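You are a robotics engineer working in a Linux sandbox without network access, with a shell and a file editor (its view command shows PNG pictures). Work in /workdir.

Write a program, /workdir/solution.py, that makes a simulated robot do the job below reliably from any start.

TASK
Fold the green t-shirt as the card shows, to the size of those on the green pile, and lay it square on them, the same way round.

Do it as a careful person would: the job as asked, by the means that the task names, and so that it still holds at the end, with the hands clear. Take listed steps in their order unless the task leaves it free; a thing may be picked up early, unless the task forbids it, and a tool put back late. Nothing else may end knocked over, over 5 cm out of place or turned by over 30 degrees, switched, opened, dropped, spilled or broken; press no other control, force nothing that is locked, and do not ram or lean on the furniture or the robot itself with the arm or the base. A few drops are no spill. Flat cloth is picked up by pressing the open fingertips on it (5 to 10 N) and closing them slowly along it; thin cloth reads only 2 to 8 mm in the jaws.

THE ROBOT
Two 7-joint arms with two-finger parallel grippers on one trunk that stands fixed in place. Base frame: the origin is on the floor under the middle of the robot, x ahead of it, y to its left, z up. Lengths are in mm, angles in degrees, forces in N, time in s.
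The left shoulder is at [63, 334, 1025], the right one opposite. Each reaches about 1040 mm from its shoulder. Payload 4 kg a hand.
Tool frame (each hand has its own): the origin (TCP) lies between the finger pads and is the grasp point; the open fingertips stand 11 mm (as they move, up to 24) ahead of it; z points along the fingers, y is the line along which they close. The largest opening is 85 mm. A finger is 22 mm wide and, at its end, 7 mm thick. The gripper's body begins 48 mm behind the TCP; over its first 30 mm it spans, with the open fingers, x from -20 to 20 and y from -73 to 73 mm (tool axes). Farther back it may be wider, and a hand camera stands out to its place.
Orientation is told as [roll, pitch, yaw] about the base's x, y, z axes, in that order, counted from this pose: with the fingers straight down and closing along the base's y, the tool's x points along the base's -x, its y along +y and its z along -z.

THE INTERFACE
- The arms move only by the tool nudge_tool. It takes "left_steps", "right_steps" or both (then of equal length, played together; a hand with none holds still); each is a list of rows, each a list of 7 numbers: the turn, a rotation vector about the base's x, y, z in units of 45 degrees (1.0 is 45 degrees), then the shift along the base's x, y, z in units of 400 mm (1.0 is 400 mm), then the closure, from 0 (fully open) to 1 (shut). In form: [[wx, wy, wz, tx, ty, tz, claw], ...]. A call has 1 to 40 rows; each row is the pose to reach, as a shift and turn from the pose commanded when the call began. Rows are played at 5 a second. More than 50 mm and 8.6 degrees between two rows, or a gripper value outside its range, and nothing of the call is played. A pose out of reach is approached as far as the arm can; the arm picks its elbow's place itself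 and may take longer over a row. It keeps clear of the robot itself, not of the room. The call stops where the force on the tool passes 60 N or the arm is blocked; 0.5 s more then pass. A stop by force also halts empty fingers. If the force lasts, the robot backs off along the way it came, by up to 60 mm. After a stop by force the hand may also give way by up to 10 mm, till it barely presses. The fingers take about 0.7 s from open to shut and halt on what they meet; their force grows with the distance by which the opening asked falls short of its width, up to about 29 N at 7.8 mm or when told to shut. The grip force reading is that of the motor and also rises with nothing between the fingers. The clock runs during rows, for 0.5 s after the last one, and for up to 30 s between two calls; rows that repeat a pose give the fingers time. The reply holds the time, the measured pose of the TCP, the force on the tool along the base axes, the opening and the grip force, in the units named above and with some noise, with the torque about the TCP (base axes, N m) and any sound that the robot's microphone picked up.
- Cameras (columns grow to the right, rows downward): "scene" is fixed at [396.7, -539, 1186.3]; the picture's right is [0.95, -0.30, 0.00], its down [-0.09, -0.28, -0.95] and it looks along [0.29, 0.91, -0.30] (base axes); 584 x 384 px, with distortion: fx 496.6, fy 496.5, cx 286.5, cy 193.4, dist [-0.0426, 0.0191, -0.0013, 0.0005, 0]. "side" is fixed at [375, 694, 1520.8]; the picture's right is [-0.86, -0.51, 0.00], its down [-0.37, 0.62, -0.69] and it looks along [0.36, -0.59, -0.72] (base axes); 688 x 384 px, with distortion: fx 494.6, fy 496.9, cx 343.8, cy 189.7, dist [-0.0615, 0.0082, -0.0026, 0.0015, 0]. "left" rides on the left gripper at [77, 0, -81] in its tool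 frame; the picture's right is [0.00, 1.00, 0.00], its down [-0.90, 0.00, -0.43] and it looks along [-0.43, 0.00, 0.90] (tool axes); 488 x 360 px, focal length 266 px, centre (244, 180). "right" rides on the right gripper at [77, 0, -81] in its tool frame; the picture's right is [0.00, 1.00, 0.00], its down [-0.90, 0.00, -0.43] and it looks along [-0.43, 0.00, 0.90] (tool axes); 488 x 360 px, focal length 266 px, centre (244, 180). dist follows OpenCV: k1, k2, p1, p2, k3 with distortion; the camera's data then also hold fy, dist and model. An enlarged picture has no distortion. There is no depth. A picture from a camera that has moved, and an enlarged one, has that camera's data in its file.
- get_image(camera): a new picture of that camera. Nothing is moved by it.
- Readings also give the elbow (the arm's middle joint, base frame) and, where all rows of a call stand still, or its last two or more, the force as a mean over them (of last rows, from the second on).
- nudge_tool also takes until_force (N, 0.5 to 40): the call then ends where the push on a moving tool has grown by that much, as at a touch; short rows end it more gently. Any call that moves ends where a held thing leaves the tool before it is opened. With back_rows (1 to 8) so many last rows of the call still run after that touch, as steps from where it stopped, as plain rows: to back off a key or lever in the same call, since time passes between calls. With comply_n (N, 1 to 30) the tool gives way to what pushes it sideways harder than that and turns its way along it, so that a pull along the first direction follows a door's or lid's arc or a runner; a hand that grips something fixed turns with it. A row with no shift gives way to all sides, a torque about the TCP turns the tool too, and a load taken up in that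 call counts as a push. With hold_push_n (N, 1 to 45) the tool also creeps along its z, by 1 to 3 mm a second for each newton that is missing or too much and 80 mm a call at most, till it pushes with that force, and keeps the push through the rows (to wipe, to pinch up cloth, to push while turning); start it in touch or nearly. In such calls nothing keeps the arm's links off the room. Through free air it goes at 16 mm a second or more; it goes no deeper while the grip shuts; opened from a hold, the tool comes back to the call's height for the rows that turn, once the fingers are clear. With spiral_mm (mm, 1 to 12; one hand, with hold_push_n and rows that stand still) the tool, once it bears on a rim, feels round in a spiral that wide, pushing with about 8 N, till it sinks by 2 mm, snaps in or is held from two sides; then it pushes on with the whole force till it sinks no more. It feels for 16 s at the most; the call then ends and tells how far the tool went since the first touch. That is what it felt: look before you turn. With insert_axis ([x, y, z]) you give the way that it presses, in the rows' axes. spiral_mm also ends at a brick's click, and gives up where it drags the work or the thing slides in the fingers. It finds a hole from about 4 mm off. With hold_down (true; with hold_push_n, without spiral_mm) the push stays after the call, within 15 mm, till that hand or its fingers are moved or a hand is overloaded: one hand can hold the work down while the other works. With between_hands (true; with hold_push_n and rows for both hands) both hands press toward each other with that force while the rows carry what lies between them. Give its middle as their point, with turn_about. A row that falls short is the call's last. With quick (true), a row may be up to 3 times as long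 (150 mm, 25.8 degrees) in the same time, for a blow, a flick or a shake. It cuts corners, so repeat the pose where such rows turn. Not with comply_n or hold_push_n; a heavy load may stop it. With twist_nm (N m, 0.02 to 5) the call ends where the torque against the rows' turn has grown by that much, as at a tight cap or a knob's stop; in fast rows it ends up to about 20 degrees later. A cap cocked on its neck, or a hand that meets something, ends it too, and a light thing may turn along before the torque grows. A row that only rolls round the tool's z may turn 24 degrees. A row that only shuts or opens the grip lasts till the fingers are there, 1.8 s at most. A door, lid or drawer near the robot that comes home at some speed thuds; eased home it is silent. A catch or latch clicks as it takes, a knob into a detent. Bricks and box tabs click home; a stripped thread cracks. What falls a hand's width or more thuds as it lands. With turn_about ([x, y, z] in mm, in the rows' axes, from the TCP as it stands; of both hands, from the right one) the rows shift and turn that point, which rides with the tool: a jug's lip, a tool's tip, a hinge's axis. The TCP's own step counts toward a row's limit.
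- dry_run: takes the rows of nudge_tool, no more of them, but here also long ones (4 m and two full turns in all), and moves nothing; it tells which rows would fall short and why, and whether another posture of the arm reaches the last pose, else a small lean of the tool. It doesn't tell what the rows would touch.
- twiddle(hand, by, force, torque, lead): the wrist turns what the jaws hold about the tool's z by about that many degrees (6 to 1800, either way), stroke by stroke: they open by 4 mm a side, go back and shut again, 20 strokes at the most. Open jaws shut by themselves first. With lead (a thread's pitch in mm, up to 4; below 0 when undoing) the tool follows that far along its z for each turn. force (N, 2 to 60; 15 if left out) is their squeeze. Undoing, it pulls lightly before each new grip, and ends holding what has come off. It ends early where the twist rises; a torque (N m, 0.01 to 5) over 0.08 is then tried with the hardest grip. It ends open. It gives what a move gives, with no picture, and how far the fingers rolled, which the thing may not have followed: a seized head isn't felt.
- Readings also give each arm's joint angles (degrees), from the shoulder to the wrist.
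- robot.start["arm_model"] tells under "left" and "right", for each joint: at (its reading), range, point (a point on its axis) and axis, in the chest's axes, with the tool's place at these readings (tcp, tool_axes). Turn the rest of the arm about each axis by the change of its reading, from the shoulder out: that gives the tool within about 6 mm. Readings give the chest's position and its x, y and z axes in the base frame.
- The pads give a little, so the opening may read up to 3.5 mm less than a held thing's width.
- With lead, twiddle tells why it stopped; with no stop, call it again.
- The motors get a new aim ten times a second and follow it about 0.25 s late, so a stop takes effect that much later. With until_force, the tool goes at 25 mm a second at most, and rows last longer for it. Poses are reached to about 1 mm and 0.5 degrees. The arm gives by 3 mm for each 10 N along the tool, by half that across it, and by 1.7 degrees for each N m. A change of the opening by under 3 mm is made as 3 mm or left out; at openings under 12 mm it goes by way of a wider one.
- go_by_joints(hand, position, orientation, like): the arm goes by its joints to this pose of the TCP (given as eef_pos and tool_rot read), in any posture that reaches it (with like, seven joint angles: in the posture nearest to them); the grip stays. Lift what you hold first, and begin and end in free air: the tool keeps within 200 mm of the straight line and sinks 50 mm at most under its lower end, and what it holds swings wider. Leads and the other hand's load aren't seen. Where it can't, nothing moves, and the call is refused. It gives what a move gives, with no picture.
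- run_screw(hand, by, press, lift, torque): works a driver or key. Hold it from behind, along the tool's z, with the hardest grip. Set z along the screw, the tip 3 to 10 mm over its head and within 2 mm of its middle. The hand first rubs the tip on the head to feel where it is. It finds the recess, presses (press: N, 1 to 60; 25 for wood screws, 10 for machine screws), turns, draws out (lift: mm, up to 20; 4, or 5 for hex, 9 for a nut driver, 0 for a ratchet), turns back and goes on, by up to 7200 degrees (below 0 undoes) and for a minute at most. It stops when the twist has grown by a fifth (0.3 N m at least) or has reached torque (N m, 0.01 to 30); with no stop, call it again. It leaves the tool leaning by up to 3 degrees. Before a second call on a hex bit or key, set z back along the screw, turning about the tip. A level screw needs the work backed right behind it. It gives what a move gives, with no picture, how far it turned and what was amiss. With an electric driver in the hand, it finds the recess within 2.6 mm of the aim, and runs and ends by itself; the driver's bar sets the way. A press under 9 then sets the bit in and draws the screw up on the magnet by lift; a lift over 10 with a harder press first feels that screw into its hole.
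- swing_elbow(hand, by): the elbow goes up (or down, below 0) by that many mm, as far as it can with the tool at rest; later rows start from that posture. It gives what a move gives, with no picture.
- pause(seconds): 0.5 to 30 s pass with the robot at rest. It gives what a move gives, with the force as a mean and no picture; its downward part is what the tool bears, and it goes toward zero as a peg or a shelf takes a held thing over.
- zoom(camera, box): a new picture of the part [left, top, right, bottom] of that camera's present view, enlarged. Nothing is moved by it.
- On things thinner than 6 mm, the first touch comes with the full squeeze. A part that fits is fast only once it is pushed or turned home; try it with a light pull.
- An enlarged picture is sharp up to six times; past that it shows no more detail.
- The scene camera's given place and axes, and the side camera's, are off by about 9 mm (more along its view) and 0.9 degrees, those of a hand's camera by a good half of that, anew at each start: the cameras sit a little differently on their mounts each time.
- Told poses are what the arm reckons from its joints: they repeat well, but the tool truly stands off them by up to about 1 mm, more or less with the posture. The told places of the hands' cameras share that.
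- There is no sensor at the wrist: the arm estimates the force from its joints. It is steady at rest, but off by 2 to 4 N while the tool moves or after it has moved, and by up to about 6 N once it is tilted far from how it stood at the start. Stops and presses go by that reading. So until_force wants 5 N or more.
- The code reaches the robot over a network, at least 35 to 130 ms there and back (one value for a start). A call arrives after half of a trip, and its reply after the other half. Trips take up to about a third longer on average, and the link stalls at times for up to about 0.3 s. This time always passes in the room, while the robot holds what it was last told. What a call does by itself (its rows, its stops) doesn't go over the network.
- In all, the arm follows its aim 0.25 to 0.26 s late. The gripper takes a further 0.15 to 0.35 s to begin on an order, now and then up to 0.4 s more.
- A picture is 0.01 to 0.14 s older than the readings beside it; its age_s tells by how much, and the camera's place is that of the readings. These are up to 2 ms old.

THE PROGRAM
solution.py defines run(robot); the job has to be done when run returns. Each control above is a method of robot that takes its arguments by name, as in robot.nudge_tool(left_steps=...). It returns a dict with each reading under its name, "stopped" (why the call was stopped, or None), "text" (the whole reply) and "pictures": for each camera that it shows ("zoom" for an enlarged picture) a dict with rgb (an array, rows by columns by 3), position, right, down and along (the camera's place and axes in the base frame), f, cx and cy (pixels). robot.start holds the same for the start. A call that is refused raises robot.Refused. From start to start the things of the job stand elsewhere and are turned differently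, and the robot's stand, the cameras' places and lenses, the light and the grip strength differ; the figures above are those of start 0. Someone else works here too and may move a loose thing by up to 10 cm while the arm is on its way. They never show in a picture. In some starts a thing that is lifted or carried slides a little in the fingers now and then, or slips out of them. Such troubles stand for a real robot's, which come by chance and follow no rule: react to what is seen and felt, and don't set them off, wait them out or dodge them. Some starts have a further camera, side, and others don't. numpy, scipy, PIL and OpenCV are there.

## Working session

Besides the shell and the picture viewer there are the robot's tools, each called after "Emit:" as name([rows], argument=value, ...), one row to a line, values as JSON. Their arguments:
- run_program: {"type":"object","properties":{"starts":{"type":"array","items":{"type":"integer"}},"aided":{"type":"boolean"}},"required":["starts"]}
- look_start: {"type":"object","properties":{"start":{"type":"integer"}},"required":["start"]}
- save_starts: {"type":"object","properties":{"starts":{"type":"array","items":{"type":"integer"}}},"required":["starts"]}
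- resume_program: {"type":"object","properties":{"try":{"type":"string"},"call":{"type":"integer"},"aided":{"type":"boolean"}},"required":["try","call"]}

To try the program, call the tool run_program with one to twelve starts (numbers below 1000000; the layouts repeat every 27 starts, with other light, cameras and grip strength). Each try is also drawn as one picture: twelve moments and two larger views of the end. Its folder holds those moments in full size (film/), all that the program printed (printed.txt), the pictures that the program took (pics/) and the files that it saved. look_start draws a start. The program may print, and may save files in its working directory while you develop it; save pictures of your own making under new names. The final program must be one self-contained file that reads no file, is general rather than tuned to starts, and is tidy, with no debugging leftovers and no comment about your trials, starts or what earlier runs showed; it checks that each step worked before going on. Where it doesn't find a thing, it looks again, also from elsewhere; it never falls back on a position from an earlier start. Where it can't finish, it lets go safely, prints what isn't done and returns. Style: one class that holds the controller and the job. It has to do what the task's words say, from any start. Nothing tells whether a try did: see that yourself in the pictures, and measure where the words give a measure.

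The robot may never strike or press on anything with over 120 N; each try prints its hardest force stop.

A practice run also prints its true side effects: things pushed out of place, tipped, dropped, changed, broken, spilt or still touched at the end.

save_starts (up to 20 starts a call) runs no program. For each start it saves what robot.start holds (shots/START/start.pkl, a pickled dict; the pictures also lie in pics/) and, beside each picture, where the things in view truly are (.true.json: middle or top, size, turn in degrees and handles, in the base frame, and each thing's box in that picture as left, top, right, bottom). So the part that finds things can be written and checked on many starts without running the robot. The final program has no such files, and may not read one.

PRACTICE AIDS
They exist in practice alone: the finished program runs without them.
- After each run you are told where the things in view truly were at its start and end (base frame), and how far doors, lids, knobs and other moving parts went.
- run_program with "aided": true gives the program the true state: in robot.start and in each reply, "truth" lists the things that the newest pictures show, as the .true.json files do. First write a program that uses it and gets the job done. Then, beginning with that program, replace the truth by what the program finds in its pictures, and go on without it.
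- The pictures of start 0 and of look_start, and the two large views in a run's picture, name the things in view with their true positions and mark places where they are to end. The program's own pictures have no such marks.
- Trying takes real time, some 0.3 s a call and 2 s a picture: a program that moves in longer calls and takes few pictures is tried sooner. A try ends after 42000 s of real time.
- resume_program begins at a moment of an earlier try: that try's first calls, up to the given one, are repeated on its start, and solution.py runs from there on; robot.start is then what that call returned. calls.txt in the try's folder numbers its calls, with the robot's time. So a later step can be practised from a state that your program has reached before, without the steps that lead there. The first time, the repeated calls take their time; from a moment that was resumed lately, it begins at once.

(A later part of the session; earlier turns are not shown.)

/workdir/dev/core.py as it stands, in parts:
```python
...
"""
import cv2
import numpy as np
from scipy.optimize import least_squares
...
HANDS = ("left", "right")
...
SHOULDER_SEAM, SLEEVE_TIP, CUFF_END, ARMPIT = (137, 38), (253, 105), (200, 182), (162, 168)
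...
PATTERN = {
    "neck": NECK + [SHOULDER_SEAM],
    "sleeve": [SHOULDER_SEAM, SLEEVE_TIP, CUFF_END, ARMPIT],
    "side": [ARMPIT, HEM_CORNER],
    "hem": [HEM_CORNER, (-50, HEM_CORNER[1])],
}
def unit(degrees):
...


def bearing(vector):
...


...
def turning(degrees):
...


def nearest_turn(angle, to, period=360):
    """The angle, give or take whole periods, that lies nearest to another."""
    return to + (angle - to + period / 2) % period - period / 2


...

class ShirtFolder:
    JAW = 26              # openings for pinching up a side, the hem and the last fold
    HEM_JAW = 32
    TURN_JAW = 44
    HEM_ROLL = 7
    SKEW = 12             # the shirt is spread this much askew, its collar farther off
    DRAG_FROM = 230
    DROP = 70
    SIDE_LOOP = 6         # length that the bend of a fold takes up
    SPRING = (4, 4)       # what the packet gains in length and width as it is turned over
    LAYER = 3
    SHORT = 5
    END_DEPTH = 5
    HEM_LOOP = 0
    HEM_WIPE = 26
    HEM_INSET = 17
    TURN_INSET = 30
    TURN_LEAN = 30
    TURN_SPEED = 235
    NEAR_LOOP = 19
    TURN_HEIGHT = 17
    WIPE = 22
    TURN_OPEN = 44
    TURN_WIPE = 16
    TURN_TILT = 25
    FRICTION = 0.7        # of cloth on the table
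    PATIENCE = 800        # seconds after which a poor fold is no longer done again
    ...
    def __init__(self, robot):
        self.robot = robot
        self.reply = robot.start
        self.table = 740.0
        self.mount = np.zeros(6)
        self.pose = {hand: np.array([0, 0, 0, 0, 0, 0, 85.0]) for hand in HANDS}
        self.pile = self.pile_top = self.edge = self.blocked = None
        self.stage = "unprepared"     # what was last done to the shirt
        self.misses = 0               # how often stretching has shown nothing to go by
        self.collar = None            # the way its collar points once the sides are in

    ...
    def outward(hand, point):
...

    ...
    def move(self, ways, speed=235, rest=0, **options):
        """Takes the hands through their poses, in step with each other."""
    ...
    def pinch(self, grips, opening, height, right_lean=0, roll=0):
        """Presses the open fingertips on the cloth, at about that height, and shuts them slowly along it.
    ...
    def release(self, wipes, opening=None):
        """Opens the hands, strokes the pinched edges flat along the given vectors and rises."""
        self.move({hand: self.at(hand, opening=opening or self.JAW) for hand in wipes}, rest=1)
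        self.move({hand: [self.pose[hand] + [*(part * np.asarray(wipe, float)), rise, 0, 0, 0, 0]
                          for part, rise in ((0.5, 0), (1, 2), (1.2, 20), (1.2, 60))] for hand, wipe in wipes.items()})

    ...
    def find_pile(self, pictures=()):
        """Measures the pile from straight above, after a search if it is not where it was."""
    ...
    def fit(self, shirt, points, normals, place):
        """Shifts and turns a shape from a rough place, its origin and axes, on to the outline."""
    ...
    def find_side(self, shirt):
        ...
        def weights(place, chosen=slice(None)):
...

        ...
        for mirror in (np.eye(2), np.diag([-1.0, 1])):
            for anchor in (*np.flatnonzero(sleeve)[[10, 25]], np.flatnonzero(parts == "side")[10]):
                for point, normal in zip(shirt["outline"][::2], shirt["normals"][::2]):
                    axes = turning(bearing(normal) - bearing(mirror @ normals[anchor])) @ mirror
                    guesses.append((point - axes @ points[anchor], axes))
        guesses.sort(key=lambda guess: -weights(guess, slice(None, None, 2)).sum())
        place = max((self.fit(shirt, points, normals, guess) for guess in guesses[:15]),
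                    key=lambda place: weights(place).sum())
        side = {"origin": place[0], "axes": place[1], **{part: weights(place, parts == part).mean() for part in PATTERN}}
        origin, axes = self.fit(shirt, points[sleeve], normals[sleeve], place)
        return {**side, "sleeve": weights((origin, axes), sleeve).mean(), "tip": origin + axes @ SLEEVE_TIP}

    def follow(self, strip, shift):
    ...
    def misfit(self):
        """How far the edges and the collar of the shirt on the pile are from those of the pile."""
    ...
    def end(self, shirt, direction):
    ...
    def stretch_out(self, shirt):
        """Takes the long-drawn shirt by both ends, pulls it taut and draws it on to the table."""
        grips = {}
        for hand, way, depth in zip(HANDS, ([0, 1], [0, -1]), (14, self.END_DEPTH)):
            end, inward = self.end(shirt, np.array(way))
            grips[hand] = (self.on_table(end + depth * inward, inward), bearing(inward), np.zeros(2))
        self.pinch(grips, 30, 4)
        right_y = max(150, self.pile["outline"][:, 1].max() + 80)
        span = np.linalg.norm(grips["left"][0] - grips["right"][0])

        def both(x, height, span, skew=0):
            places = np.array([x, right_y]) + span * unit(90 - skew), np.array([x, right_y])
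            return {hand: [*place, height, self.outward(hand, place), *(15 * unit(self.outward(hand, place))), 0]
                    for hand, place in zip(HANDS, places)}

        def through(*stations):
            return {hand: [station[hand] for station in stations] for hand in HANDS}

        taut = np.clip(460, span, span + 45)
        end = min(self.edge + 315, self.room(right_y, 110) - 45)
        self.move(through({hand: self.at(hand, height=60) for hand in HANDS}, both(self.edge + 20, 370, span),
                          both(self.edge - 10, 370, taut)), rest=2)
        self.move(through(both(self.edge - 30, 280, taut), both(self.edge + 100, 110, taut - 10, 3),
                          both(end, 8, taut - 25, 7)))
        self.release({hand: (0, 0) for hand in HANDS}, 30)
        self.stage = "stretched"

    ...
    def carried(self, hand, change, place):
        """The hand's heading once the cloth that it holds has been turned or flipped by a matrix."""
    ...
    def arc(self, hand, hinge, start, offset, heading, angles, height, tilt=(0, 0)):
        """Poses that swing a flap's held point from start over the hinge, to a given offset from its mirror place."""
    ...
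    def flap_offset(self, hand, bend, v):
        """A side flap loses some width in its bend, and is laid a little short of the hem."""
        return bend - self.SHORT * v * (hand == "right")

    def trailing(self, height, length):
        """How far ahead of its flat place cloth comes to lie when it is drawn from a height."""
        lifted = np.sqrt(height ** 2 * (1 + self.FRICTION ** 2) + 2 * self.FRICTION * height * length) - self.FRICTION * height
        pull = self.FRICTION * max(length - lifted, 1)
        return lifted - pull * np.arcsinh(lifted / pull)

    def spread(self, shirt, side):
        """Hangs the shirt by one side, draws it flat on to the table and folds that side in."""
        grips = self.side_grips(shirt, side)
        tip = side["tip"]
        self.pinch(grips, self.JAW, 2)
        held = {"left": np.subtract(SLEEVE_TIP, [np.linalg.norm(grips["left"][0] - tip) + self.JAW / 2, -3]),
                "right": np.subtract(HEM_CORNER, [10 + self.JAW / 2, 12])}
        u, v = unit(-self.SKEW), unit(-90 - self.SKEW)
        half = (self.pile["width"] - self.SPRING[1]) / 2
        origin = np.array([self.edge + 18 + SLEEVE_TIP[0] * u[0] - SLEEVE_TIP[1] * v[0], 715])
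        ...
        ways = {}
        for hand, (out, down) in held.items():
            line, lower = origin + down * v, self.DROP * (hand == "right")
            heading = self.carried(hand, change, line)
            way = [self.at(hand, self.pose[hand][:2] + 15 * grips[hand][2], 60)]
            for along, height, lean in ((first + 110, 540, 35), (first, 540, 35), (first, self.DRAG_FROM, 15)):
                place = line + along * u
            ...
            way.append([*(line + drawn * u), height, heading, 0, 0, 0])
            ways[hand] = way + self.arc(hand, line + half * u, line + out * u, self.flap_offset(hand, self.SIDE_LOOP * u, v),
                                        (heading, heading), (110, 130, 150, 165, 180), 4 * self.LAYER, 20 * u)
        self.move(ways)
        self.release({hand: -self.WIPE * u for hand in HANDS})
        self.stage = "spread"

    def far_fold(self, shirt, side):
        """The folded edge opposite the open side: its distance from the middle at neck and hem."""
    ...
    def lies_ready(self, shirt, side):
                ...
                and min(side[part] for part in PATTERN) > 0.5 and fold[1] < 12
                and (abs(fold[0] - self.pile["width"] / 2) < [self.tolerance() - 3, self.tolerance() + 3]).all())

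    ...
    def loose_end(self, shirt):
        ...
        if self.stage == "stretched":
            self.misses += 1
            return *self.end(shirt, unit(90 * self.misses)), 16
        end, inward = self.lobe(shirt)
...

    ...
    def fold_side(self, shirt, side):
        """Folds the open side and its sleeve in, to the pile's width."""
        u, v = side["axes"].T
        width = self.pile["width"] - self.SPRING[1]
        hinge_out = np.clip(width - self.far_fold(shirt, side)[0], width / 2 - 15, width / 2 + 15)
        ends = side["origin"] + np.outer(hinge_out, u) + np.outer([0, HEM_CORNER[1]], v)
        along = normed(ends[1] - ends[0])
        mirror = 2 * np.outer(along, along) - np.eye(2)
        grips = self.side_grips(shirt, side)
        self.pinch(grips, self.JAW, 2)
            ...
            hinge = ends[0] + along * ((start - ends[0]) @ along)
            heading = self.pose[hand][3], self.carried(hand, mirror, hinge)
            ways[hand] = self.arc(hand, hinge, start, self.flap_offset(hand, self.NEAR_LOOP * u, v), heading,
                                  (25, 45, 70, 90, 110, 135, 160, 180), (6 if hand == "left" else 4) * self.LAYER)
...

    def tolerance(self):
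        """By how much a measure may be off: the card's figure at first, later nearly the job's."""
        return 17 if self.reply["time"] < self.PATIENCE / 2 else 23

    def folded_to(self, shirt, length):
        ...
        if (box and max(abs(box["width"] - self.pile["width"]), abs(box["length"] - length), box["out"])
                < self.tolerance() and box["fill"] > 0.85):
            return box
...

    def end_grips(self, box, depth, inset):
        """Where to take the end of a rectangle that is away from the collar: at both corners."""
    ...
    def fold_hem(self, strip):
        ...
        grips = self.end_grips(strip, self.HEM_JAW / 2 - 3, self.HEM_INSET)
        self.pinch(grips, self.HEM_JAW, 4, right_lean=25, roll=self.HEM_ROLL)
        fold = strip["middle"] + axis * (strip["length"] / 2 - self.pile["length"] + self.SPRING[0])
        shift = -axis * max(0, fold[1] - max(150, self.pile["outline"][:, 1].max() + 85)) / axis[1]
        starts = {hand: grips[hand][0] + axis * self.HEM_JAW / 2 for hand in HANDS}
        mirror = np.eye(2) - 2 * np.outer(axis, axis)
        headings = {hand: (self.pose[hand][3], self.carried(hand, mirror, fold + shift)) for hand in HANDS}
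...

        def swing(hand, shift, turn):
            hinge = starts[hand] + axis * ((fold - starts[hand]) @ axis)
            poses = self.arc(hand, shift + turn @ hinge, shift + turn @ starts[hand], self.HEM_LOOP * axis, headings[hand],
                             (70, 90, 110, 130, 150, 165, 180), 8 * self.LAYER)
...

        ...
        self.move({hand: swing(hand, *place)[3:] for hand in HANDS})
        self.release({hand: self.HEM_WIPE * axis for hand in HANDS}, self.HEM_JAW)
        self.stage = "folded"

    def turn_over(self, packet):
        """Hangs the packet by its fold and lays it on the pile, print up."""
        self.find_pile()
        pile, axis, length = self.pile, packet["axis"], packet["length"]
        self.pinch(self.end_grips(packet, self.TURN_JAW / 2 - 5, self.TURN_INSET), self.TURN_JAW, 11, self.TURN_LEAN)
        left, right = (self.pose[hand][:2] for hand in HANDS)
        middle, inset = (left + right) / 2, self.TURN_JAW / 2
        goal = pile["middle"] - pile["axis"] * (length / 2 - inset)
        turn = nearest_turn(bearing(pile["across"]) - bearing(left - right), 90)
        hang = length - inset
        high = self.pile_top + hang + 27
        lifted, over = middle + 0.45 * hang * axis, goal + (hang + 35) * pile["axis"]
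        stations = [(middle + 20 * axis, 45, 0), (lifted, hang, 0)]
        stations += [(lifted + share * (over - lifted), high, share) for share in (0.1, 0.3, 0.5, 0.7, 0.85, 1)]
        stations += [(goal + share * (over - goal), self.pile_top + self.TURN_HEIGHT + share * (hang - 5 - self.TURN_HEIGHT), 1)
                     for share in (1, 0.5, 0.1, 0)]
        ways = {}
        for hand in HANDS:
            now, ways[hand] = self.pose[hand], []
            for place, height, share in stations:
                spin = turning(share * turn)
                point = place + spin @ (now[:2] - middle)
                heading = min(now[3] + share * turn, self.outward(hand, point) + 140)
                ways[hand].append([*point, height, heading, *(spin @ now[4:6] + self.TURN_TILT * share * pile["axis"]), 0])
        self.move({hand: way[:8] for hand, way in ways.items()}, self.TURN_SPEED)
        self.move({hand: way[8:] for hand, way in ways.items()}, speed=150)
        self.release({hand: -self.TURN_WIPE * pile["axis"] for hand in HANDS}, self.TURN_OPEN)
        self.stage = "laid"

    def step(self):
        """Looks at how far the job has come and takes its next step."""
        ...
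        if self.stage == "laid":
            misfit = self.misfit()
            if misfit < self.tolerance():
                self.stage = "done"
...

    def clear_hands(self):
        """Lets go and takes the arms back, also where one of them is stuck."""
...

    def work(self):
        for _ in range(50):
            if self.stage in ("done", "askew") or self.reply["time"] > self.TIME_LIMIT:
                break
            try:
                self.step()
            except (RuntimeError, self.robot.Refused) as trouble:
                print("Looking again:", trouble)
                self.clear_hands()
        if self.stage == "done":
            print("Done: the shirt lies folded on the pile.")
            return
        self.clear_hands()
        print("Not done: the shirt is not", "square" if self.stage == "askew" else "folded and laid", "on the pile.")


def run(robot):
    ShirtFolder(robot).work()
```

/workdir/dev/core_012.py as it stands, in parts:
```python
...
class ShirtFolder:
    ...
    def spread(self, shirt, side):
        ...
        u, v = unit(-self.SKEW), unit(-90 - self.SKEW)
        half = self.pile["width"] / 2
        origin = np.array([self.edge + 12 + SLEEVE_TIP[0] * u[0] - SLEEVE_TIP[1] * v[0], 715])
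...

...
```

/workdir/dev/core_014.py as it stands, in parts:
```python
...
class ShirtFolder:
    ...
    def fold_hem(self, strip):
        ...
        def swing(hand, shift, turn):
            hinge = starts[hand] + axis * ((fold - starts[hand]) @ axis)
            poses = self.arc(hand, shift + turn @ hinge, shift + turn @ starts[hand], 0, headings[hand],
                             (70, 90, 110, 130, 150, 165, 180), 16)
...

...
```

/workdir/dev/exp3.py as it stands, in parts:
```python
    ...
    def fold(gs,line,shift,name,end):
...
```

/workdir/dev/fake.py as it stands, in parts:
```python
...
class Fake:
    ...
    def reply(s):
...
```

```bash
cd /workdir; cat dev/wrap.py; cat dev/offline.py; cat solution.py; cat dev/fin.py; cat dev/st.py | head -80
```

```text
# dev wrapper: logging, picture saving, air mode
import os,time,pickle,traceback,importlib
from core import *
import core
class Late(Exception): pass
def r1(x): return np.round(np.array(x,float),1).tolist()
class Dev(ShirtFolder):
    cap=110
    def __init__(s,robot):
        super().__init__(robot); s.f=open('log.txt','w'); s.t0=time.time(); s.k=0; s.tag='prep'; s.name='look'; s.truth=None; os.makedirs('my',exist_ok=True)
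    def log(s,*a): print(*a,file=s.f,flush=True)
    def play(s,rows,**o):
        if time.time()-s.t0>s.cap*60: raise Late()
        stop=super().play(rows,**o); r=s.reply; known=('time','left_','right_','chest','left joints','right joints','truth','stopped')
        extra=[l[:230] for l in r['text'].split('\n') if l and not l.startswith(known)]
        s.log(f"  #{s.robot._n} t={r['time']:.1f} real={time.time()-s.t0:.0f}",*[f"{h[0]}:{r1(s.pose[h][:6])} F{r[h+'_ft_force']} o{r[h+'_opening']} j7={r[h+'_joint angles'][6]}" for h in rows],(stop or '')[:90],*extra)
        return stop
    def snap(s,name,cam='left',box=None):
        r=s.robot.get_image(camera=cam) if box is None else s.robot.zoom(camera=cam,box=box); p=r['pictures'][cam if box is None else 'zoom']; s.k+=1
        q=dict(p,truth=r.get('truth'),mount=s.mount if cam=='left' else np.zeros(6),table=s.table,pile_top=s.pile_top,pile={k:v for k,v in (s.pile or {}).items() if k not in('mask','inside')},pose={h:s.pose[h].copy() for h in HANDS})
        pickle.dump(q,open(f'my/{s.k:03d}_{s.tag}_{name}.pkl','wb')); s.truth=r.get('truth'); return p
    def look(s,pose=None):
        if pose is not None: s.withdraw(pose)
        s.last=s.snap('glance' if pose is None else 'all' if pose[1]==430 else 'look'); return s.last
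    def shirt_truth(s):
        for t in s.truth or []:
            if t['name']=='green t-shirt': return {k:v for k,v in t.items() if k not in('name','box','corners')}
    def survey(s,height):
        g=super().survey(height)
        if g is None: s.log('SURVEY none'); return g
        s.log('SURVEY',s.k,s.stage,round(g['area']),len(g['print']),s.shirt_truth()); s.closeup(g['outline']); return g
    def closeup(s,pts,h=0):
        p=s.last; A,c=s.camera(p,s.mount); d=(np.c_[pts,np.full(len(pts),s.table+h)]-c)@A; uv=d[:,:2]/d[:,2:]*p['f']+[p['cx'],p['cy']]
        lo=np.clip(uv.min(0)-12,0,None); hi=np.minimum(uv.max(0)+12,[488,360]); s.snap('zoom','left',[int(x) for x in(*lo,*hi)])
    def find_side(s,g):
        d=super().find_side(g); s.log('  side',{k:round(d[k],2) for k in PATTERN},r1(d['origin']),round(bearing(d['axes'][:,1]),1),'fold',s.far_fold(g,d)); return d
    def measure(s,g,axis):
        b=ShirtFolder.measure(g,axis)
        if b: s.log('  box',{k:r1(b[k]) for k in('middle','width','length','out')},round(bearing(b['axis']),1),round(b['fill'],2))
        return b
    def pinch(s,grips,*a,**k):
        s.log('  pinch',{h:(r1(g[0]),round(g[1])) for h,g in grips.items()},a,k)
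        try: super().pinch(grips,*a,**k)
        finally:
            for h in grips: s.snap('shut',h)
    def release(s,wipes,*a,**k):
        for h in wipes: s.snap('end',h)
        super().release(wipes,*a,**k)
    def follow(s,strip,shift):
        o,A=super().follow(strip,shift); m=strip['middle']
        s.log('  follow planned',r1(shift),'seen',r1(o+A@m-m),round(bearing(A[:,0]),1),s.shirt_truth()); s.snap('glance','scene'); return o,A
    def misfit(s):
        x=super().misfit(); s.log('MISFIT',r1(x),s.shirt_truth(),[t for t in s.truth or [] if 'folded' in t['name']]); m=s.pile['middle']
        s.closeup(np.array([m+150*unit(a) for a in range(0,360,30)]),50); return x
    def prepare(s):
        super().prepare(); s.log('PREP mount',r1(s.mount),'table',r1(s.table),'edge',s.edge,'pile h',r1(s.pile_top),'room',[s.room(y,30) for y in(150,300,450,550,650)],[t for t in s.truth or [] if 'folded' in t['name']])
    def step(s):
        try: super().step()
        except (RuntimeError,s.robot.Refused) as e: s.log('TROUBLE',e); raise
    def final(s):
        m=s.pile['middle']; s.tag='final'; s.look(s.view_pose(m[0]-300,m[1]+60,150,-10,85)); s.snap('final','scene')
    def go(s):
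        try: s.work(); s.log('END',s.stage); s.final()
        except Late: s.log('LATE')
        except Exception: s.log(traceback.format_exc())
def tagged(name,tag):
    def f(s,*a,**k):
        s.tag=tag; s.log('==',name)
        return getattr(super(Dev,s),name)(*a,**k)
    setattr(Dev,name,f)
for n,t in(('shake_out','shake'),('stretch_out','stretch'),('spread','spread'),('fold_side','side'),('fold_hem','hem'),('turn_over','turn'),('take_off_pile','off')): tagged(n,t)

class Air(Dev):
    """runs the motions on made-up shapes, above the real things"""
    def shape(s,poly):
        m=np.zeros(SIZE[::-1],np.uint8); cv2.fillPoly(m,[np.round((np.array(poly)-CORNER)/STEP).astype(np.int32)],1)
        s.colours=lambda p,h:(m>0,m<0,m==0); g=s.garments(None,0)[0]; del s.colours; return g
    def play(s,rows,**o):
        o.pop('hold_push_n',None); o.pop('insert_axis',None); return super().play(rows,**o)
    def check_hold(s): pass
    def check(s,*a): s.look(s.view_pose(610,430,440-s.up,0,15))
    def follow(s,strip,shift): return shift,np.eye(2)
    def find_pile(s,*a):
        if s.pile is None: super().find_pile(*a)
        else: s.withdraw(s.pile_view(s.pile['middle']))
    def work(s):
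        s.prepare(); s.up=0
        def rect(c,ang,l,w): return s.measure(s.shape([np.array(c)+turning(ang)@(a*l/2,b*w/2) for a,b in((1,1),(1,-1),(-1,-1),(-1,1))]),unit(ang))
        s.up=0; s.table+=s.up; s.read_poses(); s.pile_top=41
        s.shake_out(np.array([757,70.]),unit(138),24); s.check()
        s.stretch_out(s.shape([(640,712),(690,500),(600,270),(580,270),(510,480)])); s.check()
        half=NECK+[SHOULDER_SEAM,SLEEVE_TIP,CUFF_END,ARMPIT,HEM_CORNER]
        A=np.column_stack([unit(-131),unit(-41)]); g=s.shape(np.array([625,540])+np.array(half+[(-250,105)])@A.T); s.spread(g,s.find_side(g)); s.check()
        A=np.column_stack([unit(168),unit(-102)]); g=s.shape(np.array([778,715])+np.array(half+[(-90,415),(-90,20)])@A.T); d=s.find_side(g); s.log(s.lies_ready(g,d))
        s.spread(g,d); s.check(); s.fold_side(g,d)
        s.fold_hem(rect(np.array([778,715])+207*unit(-102),78,415,180))
        s.turn_over(rect(np.array([778,715])+460*unit(-102),78,220,180))
        s.take_off_pile()

class Lenient(Dev):
    """never does a fold again"""
    def lies_ready(s,g,d):
        ok=super().lies_ready(g,d); s.log('  ready',ok)
        return ok or (s.tag=='spread' and len(g['print'])<40 and s.far_fold(g,d) is not None)
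    def folded_to(s,g,length):
        s.log('  folded_to',super().folded_to(g,length) is not None); b=s.measure(g,s.collar)
        if not b: raise Late()
        return b
    def misfit(s):
        super().misfit(); return 0

class Twice(Lenient):
    """lenient first, then a forced redo (strict) with an injected slip"""
    second=False; slip=None
    def lies_ready(s,g,d): return Dev.lies_ready(s,g,d) if s.second else super().lies_ready(g,d)
    def folded_to(s,g,l): return Dev.folded_to(s,g,l) if s.second else super().folded_to(g,l)
    def misfit(s):
        x=Dev.misfit(s); s.final()
        if s.second: return 0
        s.second=True; return 99
    def move(s,ways,*a,**k):
        r=super().move(ways,*a,**k)
        if s.tag=='turn' and all(s.pose[h][6]==0 and s.pose[h][2]>200 for h in HANDS): s.snap('hang','scene')
        return r
    def play(s,rows,**o):
        if s.second and s.slip and s.tag==s.slip[0] and not o:
            h=s.slip[1]
            if h in rows and len(rows[h])>s.slip[2]+6 and s.pose[h][6]==0:
                rows={k:[np.array(r) for r in v] for k,v in rows.items()}
                for r in rows[h][s.slip[2]:s.slip[2]+4]: r[6]=40
                s.log('INJECT',s.slip); s.slip=None
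        return super().play(rows,**o)
import sys,os,glob; sys.path.insert(0,'/workdir/dev')
from wrap import *
from fake import Fake
from view import load
class F(Fake):
    def get_image(s,camera):
        r=s.reply(); best=min(P,key=lambda p:np.linalg.norm(p['position']-s.p['left']-[60,0,100])+200*np.linalg.norm(p['right']-s.R['left'][:,1]))
        r['pictures']={camera:best}; return r
P=[load(f) for f in sorted(glob.glob(f'/workdir/runs/012_start{sys.argv[1]}/my/*prep*.pkl'))]
os.makedirs('/tmp/off',exist_ok=True); os.chdir('/tmp/off')
class A(Air):
    def touch(s,p,h):
        try: super().touch(p,h)
        except RuntimeError: pass
        return 0 if h<50 else 41
    def calibrate(s,p): return super().calibrate(P[:6])
    def snap(s,name,cam='left',box=None): return s.robot.get_image(cam)['pictures'][cam]
s=A(F()); t=time.time(); s.go(); print(time.time()-t)
import sys; sys.path.insert(0,'/workdir/dev')
from wrap import *
# TURN_INSET TURN_LEAN TURN_JAW HEM_INSET TURN_SPEED
V=[(30,30,44,17,235),(42,36,44,17,235),(30,30,54,17,235),(42,36,54,17,235),(30,30,44,30,235),(42,36,44,30,235),
   (30,30,54,30,235),(42,36,54,30,235),(48,40,48,24,235),(36,33,48,24,130),(17,25,54,24,235),(42,36,48,24,130)]
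S=[None,('stretch','right',6),('spread','left',14),None,('spread','right',14),('stretch','left',6),None,('off','left',12),None,('side','left',3),None,None]
def run(robot):
    s=Twice(robot); s.cap=150; k=int(os.getcwd().split('start')[-1])-27; v=V[k%12]
    s.TURN_INSET,s.TURN_LEAN,s.TURN_JAW,s.HEM_INSET,s.TURN_SPEED=v; s.TURN_OPEN=max(44,s.TURN_JAW-4); s.slip=S[k%12]; s.log('VARIANT',v,s.slip); s.go()
import sys,glob,re; sys.path.insert(0,'/workdir/dev')
from view import load
from core import *
class R: start={}
def mk(p):
    s=ShirtFolder(R()); s.mount=p['mount']; s.table=p['table']; return s
def T(p): return [t for t in p['truth'] if t['name']=='green t-shirt'][0]
def edges(Q,N,lo,hi):
    out=[]
    for sd in (1,-1):
        k=(N[:,1]*sd>.7)&(Q[:,0]>lo)&(Q[:,0]<hi); out.append(round(np.median(Q[k,1])) if k.any() else None)
    return out
for d in sorted(glob.glob(f'/workdir/runs/{sys.argv[1]}_start*'),key=lambda d:int(d.split('start')[-1])):
    fin=sorted(glob.glob(f'{d}/my/*final_final*')); lim=fin[0] if fin else 'z'*99 if False else (fin[0] if fin else d+'/my/999')
    F=lambda n:[f for f in sorted(glob.glob(f'{d}/my/*{n}*')) if f<lim]
    if not F('side_all'): continue
    p=load(F('spread_all')[-1]); s=mk(p); g=s.garments(p,4)[0]; sd=s.find_side(g)
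    o=f"far {s.far_fold(g,sd)[0].round()}"
    p=load(F('side_all')[-1]); g=mk(p).garments(p,8)[0]; Q=(g['outline']-sd['origin'])@sd['axes'][:,::-1]; N=g['normals']@sd['axes'][:,::-1]
    o+=f" strip(near,far) top{edges(Q,N,40,110)} mid{edges(Q,N,180,260)} hem{edges(Q,N,340,410)}"
    if F('hem_all'):
        p=load(F('hem_all')[-1]); t=T(p); c=np.array(t['own_corners']); o+=f" | gap {np.linalg.norm(c[0]-c[1]):.0f},{np.linalg.norm(c[2]-c[3]):.0f} z{t['top_z']-740:.0f}"
    if F('turn_zoom'):
        p=load(F('turn_look')[-1]); s=mk(p); P=p['pile']; A=np.column_stack([P['axis'],P['across']]); t=T(p); c=np.array(t['own_corners'])
        g=min(s.garments(p,56),key=lambda g:np.linalg.norm(g['centre']-P['middle'])); Q=(g['outline']-P['middle'])@A; N=g['normals']@A
        o+=f" -> {np.linalg.norm(c[0]-c[1]):.0f},{np.linalg.norm(c[2]-c[3]):.0f} z{t['top_z']-782:.0f} top{edges(Q,N,50,100)} foot{edges(Q,N,-100,-50)} ends {Q[:,0].max():.0f},{np.median(Q[(N[:,0]<-.8)&(Q[:,0]<0),0]):.0f} neck{((np.array(t['neck'][:2])-P['middle'])@A).round()}"
    print(d.split('start')[-1],o)
# usage: st.py RUN glob index cols [x0 x1 y0 y1 | pile] : top views of one stage over all starts
import sys,glob,re,os; sys.path.insert(0,'/workdir/dev')
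from view import load
from core import *
from sheet import sheet
def ortho(p,h,c,ang,half,s):
    A,pl=ShirtFolder.camera(p,p['mount']); lens=[[p["f"],0,p["cx"]-.5],[0,p["f"],p["cy"]-.5],[0,0,1]]
    up=unit(ang); le=unit(ang+90); o=np.array(c)+up*half[0]+le*half[1]
    plane=np.column_stack([[*(-le*s),0],[*(-up*s),0],[*o,p['table']+h]-pl])
    im=cv2.warpPerspective(np.ascontiguousarray(p['rgb'][:,:,::-1]),lens@A.T@plane,(int(2*half[1]/s),int(2*half[0]/s)),flags=cv2.INTER_CUBIC|cv2.WARP_INVERSE_MAP)
    return im,lambda q:np.round(np.stack([(o-np.array(q)[...,:2])@le,(o-np.array(q)[...,:2])@up],-1)/s).astype(np.int32)
if __name__=='__main__':
    run,pat,idx,cols=sys.argv[1:5]; cols=int(cols); box=sys.argv[5:]; ims=[];labs=[]; w=2000//cols
    for d in sorted(glob.glob(f'/workdir/runs/{run}_start*'),key=lambda d:int(d.split('start')[-1])):
        fs=sorted(glob.glob(f'{d}/my/*{pat}*.pkl'))
        try: sel=fs if idx=='all' else [fs[int(i)] for i in idx.split(',')]
        except IndexError: continue
        for f in sel:
            p=load(f)
            if box==['raw']: im=np.ascontiguousarray(p['rgb'][:,:,::-1])
            elif box==['pile']:
                P=p['pile']; im,px=ortho(p,52,P['middle'],bearing(P['axis']),(150,140),280/w); cv2.polylines(im,[px(P['outline'])],True,(0,0,255),1)
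            else:
                x0,x1,y0,y1=map(float,box); im,px=ortho(p,7,((x0+x1)/2,(y0+y1)/2),0,((x1-x0)/2,(y1-y0)/2),(y1-y0)/w)
                for x in range(500,1000,100): cv2.putText(im,str(x),(0,int(px([x,0])[1])+4),0,.4,(0,0,255),1)
                for y in range(0,900,100): cv2.putText(im,str(y),(int(px([0,y])[0])-11,im.shape[0]-3),0,.4,(0,0,255),1)
            ims.append(im); labs.append(d.split('start')[-1]+' '+os.path.basename(f)[:-4])
    sheet(ims,'/workdir/dev/s.jpg',cols,int(ims[0].shape[0]*w/ims[0].shape[1]),w,labs)
```

```bash
cd /workdir; python3 dev/fin.py 017; cat dev/fake.py; ls runs/017_start27; head -c 1500 runs/017_start27/printed.txt; tail -20 runs/017_start27/calls.txt
```

```text
27 far [85. 93.] strip(near,far) top[97, -82] mid[94, -86] hem[89, -88] | gap 60,94 z37 -> 102,76 z34 top[103, -94] foot[87, -90] ends 105,-118 neck[92.  1.]
28 far [87. 97.] strip(near,far) top[95, -83] mid[90, -92] hem[83, -89] | gap 60,101 z43 -> 114,97 z35 top[93, -105] foot[86, -90] ends 110,-113 neck[ 95. -11.]
29 far [81. 89.] strip(near,far) top[90, -78] mid[88, -85] hem[90, -80] | gap 53,99 z38 -> 99,103 z37 top[85, -93] foot[85, -86] ends 101,-117 neck[87.  3.]
30 far [100. 114.] strip(near,far) top[73, -98] mid[74, -106] hem[74, -108] | gap 62,112 z36 -> 136,116 z35 top[102, -97] foot[85, -90] ends 102,-119 neck[ 91. -18.]
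31 far [90. 84.] strip(near,far) top[84, -86] mid[87, -86] hem[89, -81] | gap 55,118 z45 -> 92,108 z39 top[89, -92] foot[84, -87] ends 101,-117 neck[ 84. -15.]
32 far [102.  82.] strip(near,far) top[78, -94] mid[87, -93] hem[95, -74] | gap 83,108 z45 -> 120,102 z36 top[86, -100] foot[84, -92] ends 105,-119 neck[ 94. -21.]
33 far [ 83. 104.] strip(near,far) top[91, -81] mid[84, -90] hem[88, -97] | gap 64,101 z40 -> 136,85 z36 top[104, -90] foot[86, -87] ends 119,-111 neck[102.  11.]
34 far [76. 95.] strip(near,far) top[104, -73] mid[96, -87] hem[86, -87] | gap 50,72 z43 -> 78,82 z41 top[93, -87] foot[86, -95] ends 109,-116 neck[91. 21.]
35 far [104.  81.] strip(near,far) top[78, -94] mid[85, -92] hem[94, -76] | gap 70,116 z42 -> 96,124 z40 top[87, -98] foot[85, -87] ends 107,-115 neck[ 95. -31.]
36 far [87. 92.] strip(near,far) top[93, -83] mid[90, -88] hem[88, -86] | gap 63,93 z44 -> 118,82 z36 top[98, -102] foot[92, -89] ends 101,-120 neck[93.  6.]
37 far [106. 104.] strip(near,far) top[63, -110] mid[68, -109] hem[74, -97] | gap 43,100 z43 -> 78,93 z41 top[86, -97] foot[83, -89] ends 102,-121 neck[ 72. -24.]
38 far [69. 95.] strip(near,far) top[100, -62] mid[93, -79] hem[85, -83] | gap 48,95 z43 -> 106,102 z45 top[88, -98] foot[85, -83] ends 101,-115 neck[84. -5.]
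# offline stand-in: checks row limits, reach and code paths (no cloth)
import numpy as np,pickle,sys,os
from scipy.spatial.transform import Rotation as Rot
R0=np.diag([-1.,1,-1]); SH={'left':np.array([63,334,1025.]),'right':np.array([63,-334,1025.])}
class Fake:
    class Refused(Exception): pass
    def __init__(s,truths=None):
        s.start=pickle.load(open('/workdir/shots/0/start.pkl','rb')); s._n=0; s.t=0; s.truths=truths; s.i=0
        s.p={h:np.array(s.start[h+'_eef_pos']) for h in SH}; s.R={h:R0.copy() for h in SH}; s.o={h:85 for h in SH}
    def reply(s):
        s._n+=1; r=dict(stopped=None,text='',time=s.t,pictures={})
        for h in SH:
            r.update({h+'_eef_pos':s.p[h].tolist(),h+'_tool_rot':Rot.from_matrix(s.R[h]@R0).as_euler('xyz',degrees=True).tolist(),h+'_ft_force':[0,0,0],h+'_opening':max(s.o[h],2.5),h+'_gripper_force':20,h+'_joint angles':[0]*7})
        return r
    def go_by_joints(s,hand,position,orientation,like=None):
        s.p[hand]=np.array(position,float); s.R[hand]=Rot.from_euler('xyz',orientation,degrees=True).as_matrix()@R0; return s.reply()
    def nudge_tool(s,left_steps=None,right_steps=None,**kw):
        for h,rows in(('left',left_steps),('right',right_steps)):
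            if rows is None: continue
            assert len(rows)<=40; p0,Q0=s.p[h].copy(),s.R[h].copy()
            for r in rows:
                p=p0+400*np.array(r[3:6]); R=Rot.from_rotvec(np.array(r[:3])*45,degrees=True).as_matrix()@Q0
                assert np.linalg.norm(p-s.p[h])<=50 and np.degrees(Rot.from_matrix(R@s.R[h].T).magnitude())<=8.6,(h,r)
                d=np.linalg.norm(p-310*R[:,2]-SH[h])
                if d>728 or d<270: print('reach',s._n,h,p.round(),round(d))
                s.p[h],s.R[h],s.o[h]=p,R,85*(1-r[6])
            n=len(rows)
        s.t+=n*.2+.6; return s.reply()
    def get_image(s,camera):
        r=s.reply(); r['pictures']={camera:s.start['pictures'][camera],'zoom':s.start['pictures'][camera]}; r['truth']=s.truths(s) if s.truths else []; return r
    def zoom(s,camera,box): return s.get_image(camera)
calls.txt
film
film.png
log.txt
my
pics
printed.txt
solution.py
207 425.7 s nudge_tool
208 429.1 s nudge_tool
209 430.1 s nudge_tool
210 430.2 s get_image
211 430.2 s get_image
212 433.4 s nudge_tool
213 433.4 s get_image
214 433.5 s get_image
215 435.0 s nudge_tool
216 436.4 s nudge_tool
217 441.0 s nudge_tool
218 441.0 s get_image
219 441.2 s zoom
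220 444.7 s nudge_tool
221 444.8 s get_image
222 450.3 s nudge_tool
223 452.0 s nudge_tool
224 455.4 s nudge_tool
225 455.4 s get_image
226 455.5 s get_image
```

```bash
cd /workdir; python3 - <<'EOF'
import re
s=open('dev/core.py').read()
def rep(a,b,n=1):
    global s
    assert s.count(a)>=1,(a,s.count(a))
    if n==1: assert s.count(a)==1,(a,s.count(a))
    s=s.replace(a,b)
a=s.index('class ShirtFolder:'); b=s.index('    def __init__')
s=s[:a]+'''class ShirtFolder:
    """Shakes the shirt out, spreads it face down, folds sides and hem, and turns it over on to the pile."""

    LAYER = 3             # thickness of the cloth
    FRICTION = 0.7        # of cloth on the table
    SKEW = 12             # the shirt is spread this much askew, its collar farther off

    SIDE_JAW = 26         # openings for pinching up a side, the hem and the last fold
    HEM_JAW = 32
    TURN_JAW = 46
    HEM_INSET = 17        # how far in from the sides the hem and the last fold are taken
    TURN_INSET = 40
    FAR_BEND = 4          # width that a side flap loses as it is folded in
    NEAR_BEND = 14

    PATIENCE = 800        # seconds after which a shirt that lies on the pile is not folded anew
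    TIME_LIMIT = 1300

'''+s[b:]
s=s.replace('self.JAW','self.SIDE_JAW')
rep('(14, self.END_DEPTH)','(14, 5)')
rep('bend - self.SHORT * v * (hand == "right")','bend - 5 * v * (hand == "right")')
rep('half = (self.pile["width"] - self.SPRING[1]) / 2','half = self.pile["width"] / 2')
rep('self.DROP * (hand','70 * (hand')
rep('(first, self.DRAG_FROM, 15)','(first, 230, 15)')
rep('''            ways[hand] = way + self.arc(hand, line + half * u, line + out * u, self.flap_offset(hand, self.SIDE_LOOP * u, v),
                                        (heading, heading), (110, 130, 150, 165, 180), 4 * self.LAYER, 20 * u)
''','''            offset = self.flap_offset(hand, self.FAR_BEND * u, v)
            ways[hand] = way + self.arc(hand, line + half * u, line + out * u, offset, (heading, heading),
                                        (110, 130, 150, 165, 180), 4 * self.LAYER, 20 * u)
''')
rep('-self.WIPE * u','-22 * u',2)
rep('''                and (abs(fold[0] - self.pile["width"] / 2) < [self.tolerance() - 3, self.tolerance() + 3]).all())''',
    '''                and (abs(fold[0] - self.pile["width"] / 2) - self.slack() < [11, 17]).all())''')
rep('''            self.misses += 1
            return *self.end(shirt, unit(90 * self.misses)), 16''','''            return *self.end(shirt, unit(next(self.other_ends))), 16''')
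rep('''        self.misses = 0               # how often stretching has shown nothing to go by
''','''        self.other_ends = cycle((140, 90, 270))     # where to take it if stretching shows nothing to go by
''')
rep('import cv2\n','from itertools import cycle\n\nimport cv2\n')
rep('''        """Folds the open side and its sleeve in, to the pile's width."""
        u, v = side["axes"].T
        width = self.pile["width"] - self.SPRING[1]
        hinge_out = np.clip(width - self.far_fold(shirt, side)[0], width / 2 - 15, width / 2 + 15)
''','''        """Folds the open side and its sleeve in.

        What the far fold is off by is shared between the width and the collar's place in the middle.
        """
        u, v = side["axes"].T
        half = self.pile["width"] / 2
        hinge_out = half - 0.4 * (self.far_fold(shirt, side)[0] - half)
''')
rep('self.NEAR_LOOP','self.NEAR_BEND')
rep('''    def tolerance(self):
        """By how much a measure may be off: the card's figure at first, later nearly the job's."""
        return 17 if self.reply["time"] < self.PATIENCE / 2 else 23
''','''    def slack(self):
        """Measures are held close to the card's figures at first, and to the job's once time runs short."""
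        return 0 if self.reply["time"] < 0.75 * self.PATIENCE else 5
''')
rep('< self.tolerance() and box["fill"]','< 18 + self.slack() and box["fill"]')
rep('roll=self.HEM_ROLL','roll=7')
rep(' - self.pile["length"] + self.SPRING[0])',' - self.pile["length"])')
rep('shift + turn @ starts[hand], self.HEM_LOOP * axis, headings[hand],','shift + turn @ starts[hand], 0, headings[hand],')
rep('self.HEM_WIPE * axis','26 * axis')
a=s.index('    def turn_over'); b=s.index('    def step')
s=s[:a]+'''    def turn_over(self, packet):
        """Hangs the packet by its fold and lays it on the pile, print up."""
        self.find_pile()
        pile, axis, inset = self.pile, packet["axis"], self.TURN_JAW / 2
        self.pinch(self.end_grips(packet, inset - 5, self.TURN_INSET), self.TURN_JAW, 11, right_lean=35)
        left, right = (self.pose[hand][:2] for hand in HANDS)
        middle = (left + right) / 2
        turn = nearest_turn(bearing(pile["axis"]) - bearing(mirror_in(left - right) @ axis), 90)
        goal = pile["middle"] - pile["axis"] * (pile["length"] / 2 - inset - 3)
        hang, low = packet["length"] - inset, self.pile_top + 17
        lifted, over = middle + 0.45 * hang * axis, goal + (hang + 35) * pile["axis"]
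        carry = [(middle + 20 * axis, 45, 0), (lifted, hang, 0)]
        carry += [(lifted + share * (over - lifted), low + hang + 10, share) for share in (0.1, 0.3, 0.5, 0.7, 0.85, 1)]
        lay = [(goal + share * (over - goal), low + share * (hang - 22), 1) for share in (1, 0.5, 0.1, 0)]
        starts = {hand: self.pose[hand].copy() for hand in HANDS}

        def pose(hand, place, height, share):
            start, spin = starts[hand], turning(share * turn)
            point = place + spin @ (start[:2] - middle)
            heading = min(start[3] + share * turn, self.outward(hand, point) + 140)
            return [*point, height, heading, *(spin @ start[4:6] + 25 * share * pile["axis"]), 0]

        for stations, speed in ((carry, 235), (lay, 150)):
            self.move({hand: [pose(hand, *station) for station in stations] for hand in HANDS}, speed)
        self.release({hand: -16 * pile["axis"] for hand in HANDS}, 44)
        self.stage = "laid"

'''+s[b:]
rep('''def nearest_turn(''','''def mirror_in(line):
    return 2 * np.outer(line, line) / (line @ line) - np.eye(2)


def nearest_turn(''')
rep('''        mirror = 2 * np.outer(along, along) - np.eye(2)
''','')
rep('heading = self.pose[hand][3], self.carried(hand, mirror, hinge)','heading = self.pose[hand][3], self.carried(hand, mirror_in(along), hinge)')
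rep('mirror = np.eye(2) - 2 * np.outer(axis, axis)','mirror = mirror_in(strip["across"])')
rep('''            misfit = self.misfit()
            if misfit < self.tolerance():''','''            if self.misfit() < 20 + self.slack():''')
a=s.index('    def work'); b=s.index('def run(')
s=s[:a]+'''    def work(self):
        troubles = 0
        while self.stage not in ("done", "askew") and troubles < 5 and self.reply["time"] < self.TIME_LIMIT:
            try:
                self.step()
                troubles = 0
                print("The shirt is now", self.stage)
            except (RuntimeError, self.robot.Refused) as trouble:
                troubles += 1
                print("Looking again:", trouble)
                self.clear_hands()
        if self.stage != "done":
            self.clear_hands()
            print("Not done: the shirt is not", "square" if self.stage == "askew" else "folded and laid", "on the pile.")


'''+s[b:]
open('dev/core.py','w').write(s)
EOF
awk 'length>120{print FILENAME": "FNR": "length}' dev/core.py; grep -n "tolerance\|SPRING\|_LOOP\|WIPE\|misses" dev/core.py; python3 dev/offline.py 2; tail -30 /tmp/off/log.txt | cut -c1-220
```

```text
dev/core.py: 535: 121
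dev/core.py: 698: 127
dev/core.py: 934: 121
2.706658363342285
  #88 t=149.4 real=2 l:[770.0, 321.3, 18.0, -12.0, 1.5, 6.8] F[0, 0, 0] o2.5 j7=0 r:[621.6, 352.2, 18.0, 3.5, 46.2, 11.9] F[0, 0, 0] o2.5 j7=0 
  #91 t=153.0 real=2 l:[741.7, 190.6, 149.4, -12.0, 3.1, -0.7] F[0, 0, 0] o2.5 j7=0 r:[597.5, 221.1, 149.1, -7.8, 29.9, 1.9] F[0, 0, 0] o2.5 j7=0 
  #92 t=154.8 real=2 l:[764.6, 298.2, 24.0, -12.0, 0.3, -0.0] F[0, 0, 0] o2.5 j7=0 r:[620.3, 328.5, 24.0, -27.6, 36.8, 10.0] F[0, 0, 0] o2.5 j7=0 
  #95 t=155.8 real=2 l:[764.6, 298.2, 24.0, -12.0, 0.3, -0.0] F[0, 0, 0] o32.0 j7=0 r:[620.3, 328.5, 24.0, -27.6, 36.8, 10.0] F[0, 0, 0] o32.0 j7=0 
  #96 t=157.2 real=2 l:[771.1, 328.8, 84.0, -12.0, 2.8, -0.0] F[0, 0, 0] o32.0 j7=0 r:[626.8, 359.0, 84.0, -27.6, 41.0, 15.2] F[0, 0, 0] o32.0 j7=0 
  box {'middle': [682.4, 265.1], 'width': 181.7, 'length': 223.0, 'out': 0.9} 78.1 1.0
== turn_over
  #97 t=161.8 real=2 l:[631.9, -84.6, 340.0, -36.3, 20.1, -14.8] F[0, 0, 0] o85.0 j7=0 r:[420.0, -430.0, 290.0, -0.0, 15.0, -0.0] F[0, 0, 0] o85.0 j7=0 
  pinch {'left': ([712.7, 162.6], 168), 'right': ([613.2, 183.5], 168)} (46, 11) {'right_lean': 35}
  #98 t=166.0 real=3 l:[712.7, 162.6, 36.0, -11.9, -0.0, -0.0] F[0, 0, 0] o46.0 j7=0 r:[613.2, 183.5, 36.0, -11.9, 34.2, -7.2] F[0, 0, 0] o46.0 j7=0 
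  #99 t=167.0 real=3 l:[712.7, 162.6, 11.0, -11.9, 0.0, 0.0] F[0, 0, 0] o46.0 j7=0 r:[613.2, 183.5, 11.0, -11.9, 34.2, -7.2] F[0, 0, 0] o46.0 j7=0 
  #100 t=170.0 real=3 l:[717.9, 185.0, 11.0, -11.9, 0.0, 0.0] F[0, 0, 0] o2.5 j7=0 r:[618.4, 205.9, 11.0, -11.9, 34.2, -7.2] F[0, 0, 0] o2.5 j7=0 
  #101 t=171.0 real=3 l:[717.9, 185.0, 25.0, -11.9, 0.0, 0.0] F[0, 0, 0] o2.5 j7=0 r:[618.4, 205.9, 25.0, -11.9, 34.2, -7.2] F[0, 0, 0] o2.5 j7=0 
  #104 t=176.2 real=3 l:[819.2, -36.9, 268.0, 105.3, 39.2, -0.7] F[0, 0, 0] o2.5 j7=0 r:[846.3, -134.9, 268.0, 105.3, 20.9, 42.0] F[0, 0, 0] o2.5 j7=0 
  #105 t=179.2 real=3 l:[592.8, -99.9, 58.0, 100.7, 24.1, 6.7] F[0, 0, 0] o2.5 j7=0 r:[619.9, -197.9, 58.0, 105.3, 14.8, 40.5] F[0, 0, 0] o2.5 j7=0 
  #108 t=180.2 real=3 l:[592.8, -99.9, 58.0, 100.7, 24.1, 6.7] F[0, 0, 0] o44.00000000000001 j7=0 r:[619.9, -197.9, 58.0, 105.3, 14.8, 40.5] F[0, 0, 0] o44.00000000000001 j7=0 
  #109 t=181.6 real=3 l:[574.3, -105.0, 118.0, 100.7, 24.1, 6.7] F[0, 0, 0] o44.00000000000001 j7=0 r:[601.4, -203.0, 118.0, 105.3, 14.8, 40.5] F[0, 0, 0] o44.00000000000001 j7=0 
== take_off_pile
  pinch {'left': ([741.7, -111.2], -33)} (50, 55) {}
  #110 t=186.2 real=3 l:[741.7, -111.2, 80.0, -33.3, 18.4, -12.1] F[0, 0, 0] o50.0 j7=0 
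  #111 t=187.2 real=3 l:[741.7, -111.2, 55.0, -33.3, 18.4, -12.1] F[0, 0, 0] o50.0 j7=0 
  #112 t=190.2 real=3 l:[742.1, -111.5, 55.0, -33.3, 18.4, -12.1] F[0, 0, 0] o2.5 j7=0 
  #113 t=191.2 real=3 l:[742.1, -111.5, 69.0, -33.3, 18.4, -12.1] F[0, 0, 0] o2.5 j7=0 
  #115 t=193.0 real=3 l:[742.1, -111.5, 330.0, -33.3, 29.7, -19.5] F[0, 0, 0] o2.5 j7=0 
  #116 t=199.2 real=3 l:[634.5, 700.0, 15.0, 32.6, 1.0, 0.6] F[0, 0, 0] o2.5 j7=0 
  #118 t=200.2 real=3 l:[634.5, 700.0, 15.0, 32.6, 1.0, 0.6] F[0, 0, 0] o34.0 j7=0 
  #119 t=201.6 real=3 l:[634.5, 700.0, 75.0, 32.6, 1.0, 0.6] F[0, 0, 0] o34.0 j7=0 
  #120 t=206.4 real=3 l:[631.9, -84.6, 340.0, -36.3, 20.1, -14.8] F[0, 0, 0] o85.0 j7=0 r:[420.0, -430.0, 290.0, -0.0, 15.0, -0.0] F[0, 0, 0] o85.0 j7=0 
END shaken
  #121 t=209.2 real=3 l:[388.2, -66.1, 150.0, -10.0, 83.7, -14.8] F[0, 0, 0] o85.0 j7=0 r:[420.0, -430.0, 290.0, 0.0, 15.0, 0.0] F[0, 0, 0] o85.0 j7=0 
```

```bash
cd /workdir; python3 - <<'EOF'
s=open('dev/core.py').read()
def rep(a,b):
    global s
    assert s.count(a)==1,(a,s.count(a))
    s=s.replace(a,b)
rep('''        side = {"origin": place[0], "axes": place[1], **{part: weights(place, parts == part).mean() for part in PATTERN}}
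        origin, axes = self.fit(shirt, points[sleeve], normals[sleeve], place)
        return {**side, "sleeve": weights((origin, axes), sleeve).mean(), "tip": origin + axes @ SLEEVE_TIP}
''','''        side = {part: weights(place, parts == part).mean() for part in PATTERN}
        origin, axes = self.fit(shirt, points[sleeve], normals[sleeve], place)
        side["sleeve"] = weights((origin, axes), sleeve).mean()
        return {**side, "origin": place[0], "axes": place[1], "tip": origin + axes @ SLEEVE_TIP}
''')
rep('''        lifted = np.sqrt(height ** 2 * (1 + self.FRICTION ** 2) + 2 * self.FRICTION * height * length) - self.FRICTION * height
''','''        drag = self.FRICTION * height
        lifted = np.sqrt(height ** 2 + drag ** 2 + 2 * drag * length) - drag
''')
rep('''            print("Not done: the shirt is not", "square" if self.stage == "askew" else "folded and laid", "on the pile.")
''','''            lacking = "square" if self.stage == "askew" else "folded and laid"
            print(f"Not done: the shirt is not {lacking} on the pile.")
''')
open('dev/core.py','w').write(s)
EOF
awk 'length>120{print FILENAME": "FNR": "length}' dev/core.py; python3 dev/offline.py 2; tail -2 /tmp/off/log.txt | cut -c1-200; grep -c Traceback /tmp/off/log.txt; cp dev/core.py solution.py; cp dev/core.py dev/core_018.py; python3 -c "import ast;ast.parse(open('solution.py').read())"; sed -n 885,945p solution.py
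```

```text
2.7027928829193115
END shaken
  #121 t=209.2 real=3 l:[388.2, -66.1, 150.0, -10.0, 83.7, -14.8] F[0, 0, 0] o85.0 j7=0 r:[420.0, -430.0, 290.0, 0.0, 15.0, 0.0] F[0, 0, 0] o85.0 j7=0 
0
            heading = min(start[3] + share * turn, self.outward(hand, point) + 140)
            return [*point, height, heading, *(spin @ start[4:6] + 25 * share * pile["axis"]), 0]

        for stations, speed in ((carry, 235), (lay, 150)):
            self.move({hand: [pose(hand, *station) for station in stations] for hand in HANDS}, speed)
        self.release({hand: -16 * pile["axis"] for hand in HANDS}, 44)
        self.stage = "laid"

    def step(self):
        """Looks at how far the job has come and takes its next step."""
        if self.stage == "unprepared":
            self.prepare()
        if self.stage == "laid":
            if self.misfit() < 20 + self.slack():
                self.stage = "done"
            elif self.reply["time"] < self.PATIENCE:
                self.take_off_pile()
            else:
                self.stage = "askew"
            return
        shirt = self.survey({"narrowed": 8, "folded": 15}.get(self.stage, 4))
        if shirt is None:
            self.take_off_pile()
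        elif self.stage == "folded" and (packet := self.folded_to(shirt, self.pile["length"])):
            self.turn_over(packet)
        elif self.stage == "narrowed" and (strip := self.folded_to(shirt, HEM_CORNER[1])):
            self.fold_hem(strip)
        else:
            self.open_out(shirt)

    def clear_hands(self):
        """Lets go and takes the arms back, also where one of them is stuck."""
        for action in (self.let_go, self.let_go, self.back_off, self.raise_arms):
            try:
                action()
            except (RuntimeError, self.robot.Refused) as trouble:
                print("While clearing the hands:", trouble)

    def work(self):
        troubles = 0
        while self.stage not in ("done", "askew") and troubles < 5 and self.reply["time"] < self.TIME_LIMIT:
            try:
                self.step()
                troubles = 0
                print("The shirt is now", self.stage)
            except (RuntimeError, self.robot.Refused) as trouble:
                troubles += 1
                print("Looking again:", trouble)
                self.clear_hands()
        if self.stage != "done":
            self.clear_hands()
            lacking = "square" if self.stage == "askew" else "folded and laid"
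            print(f"Not done: the shirt is not {lacking} on the pile.")


def run(robot):
    ShirtFolder(robot).work()
```

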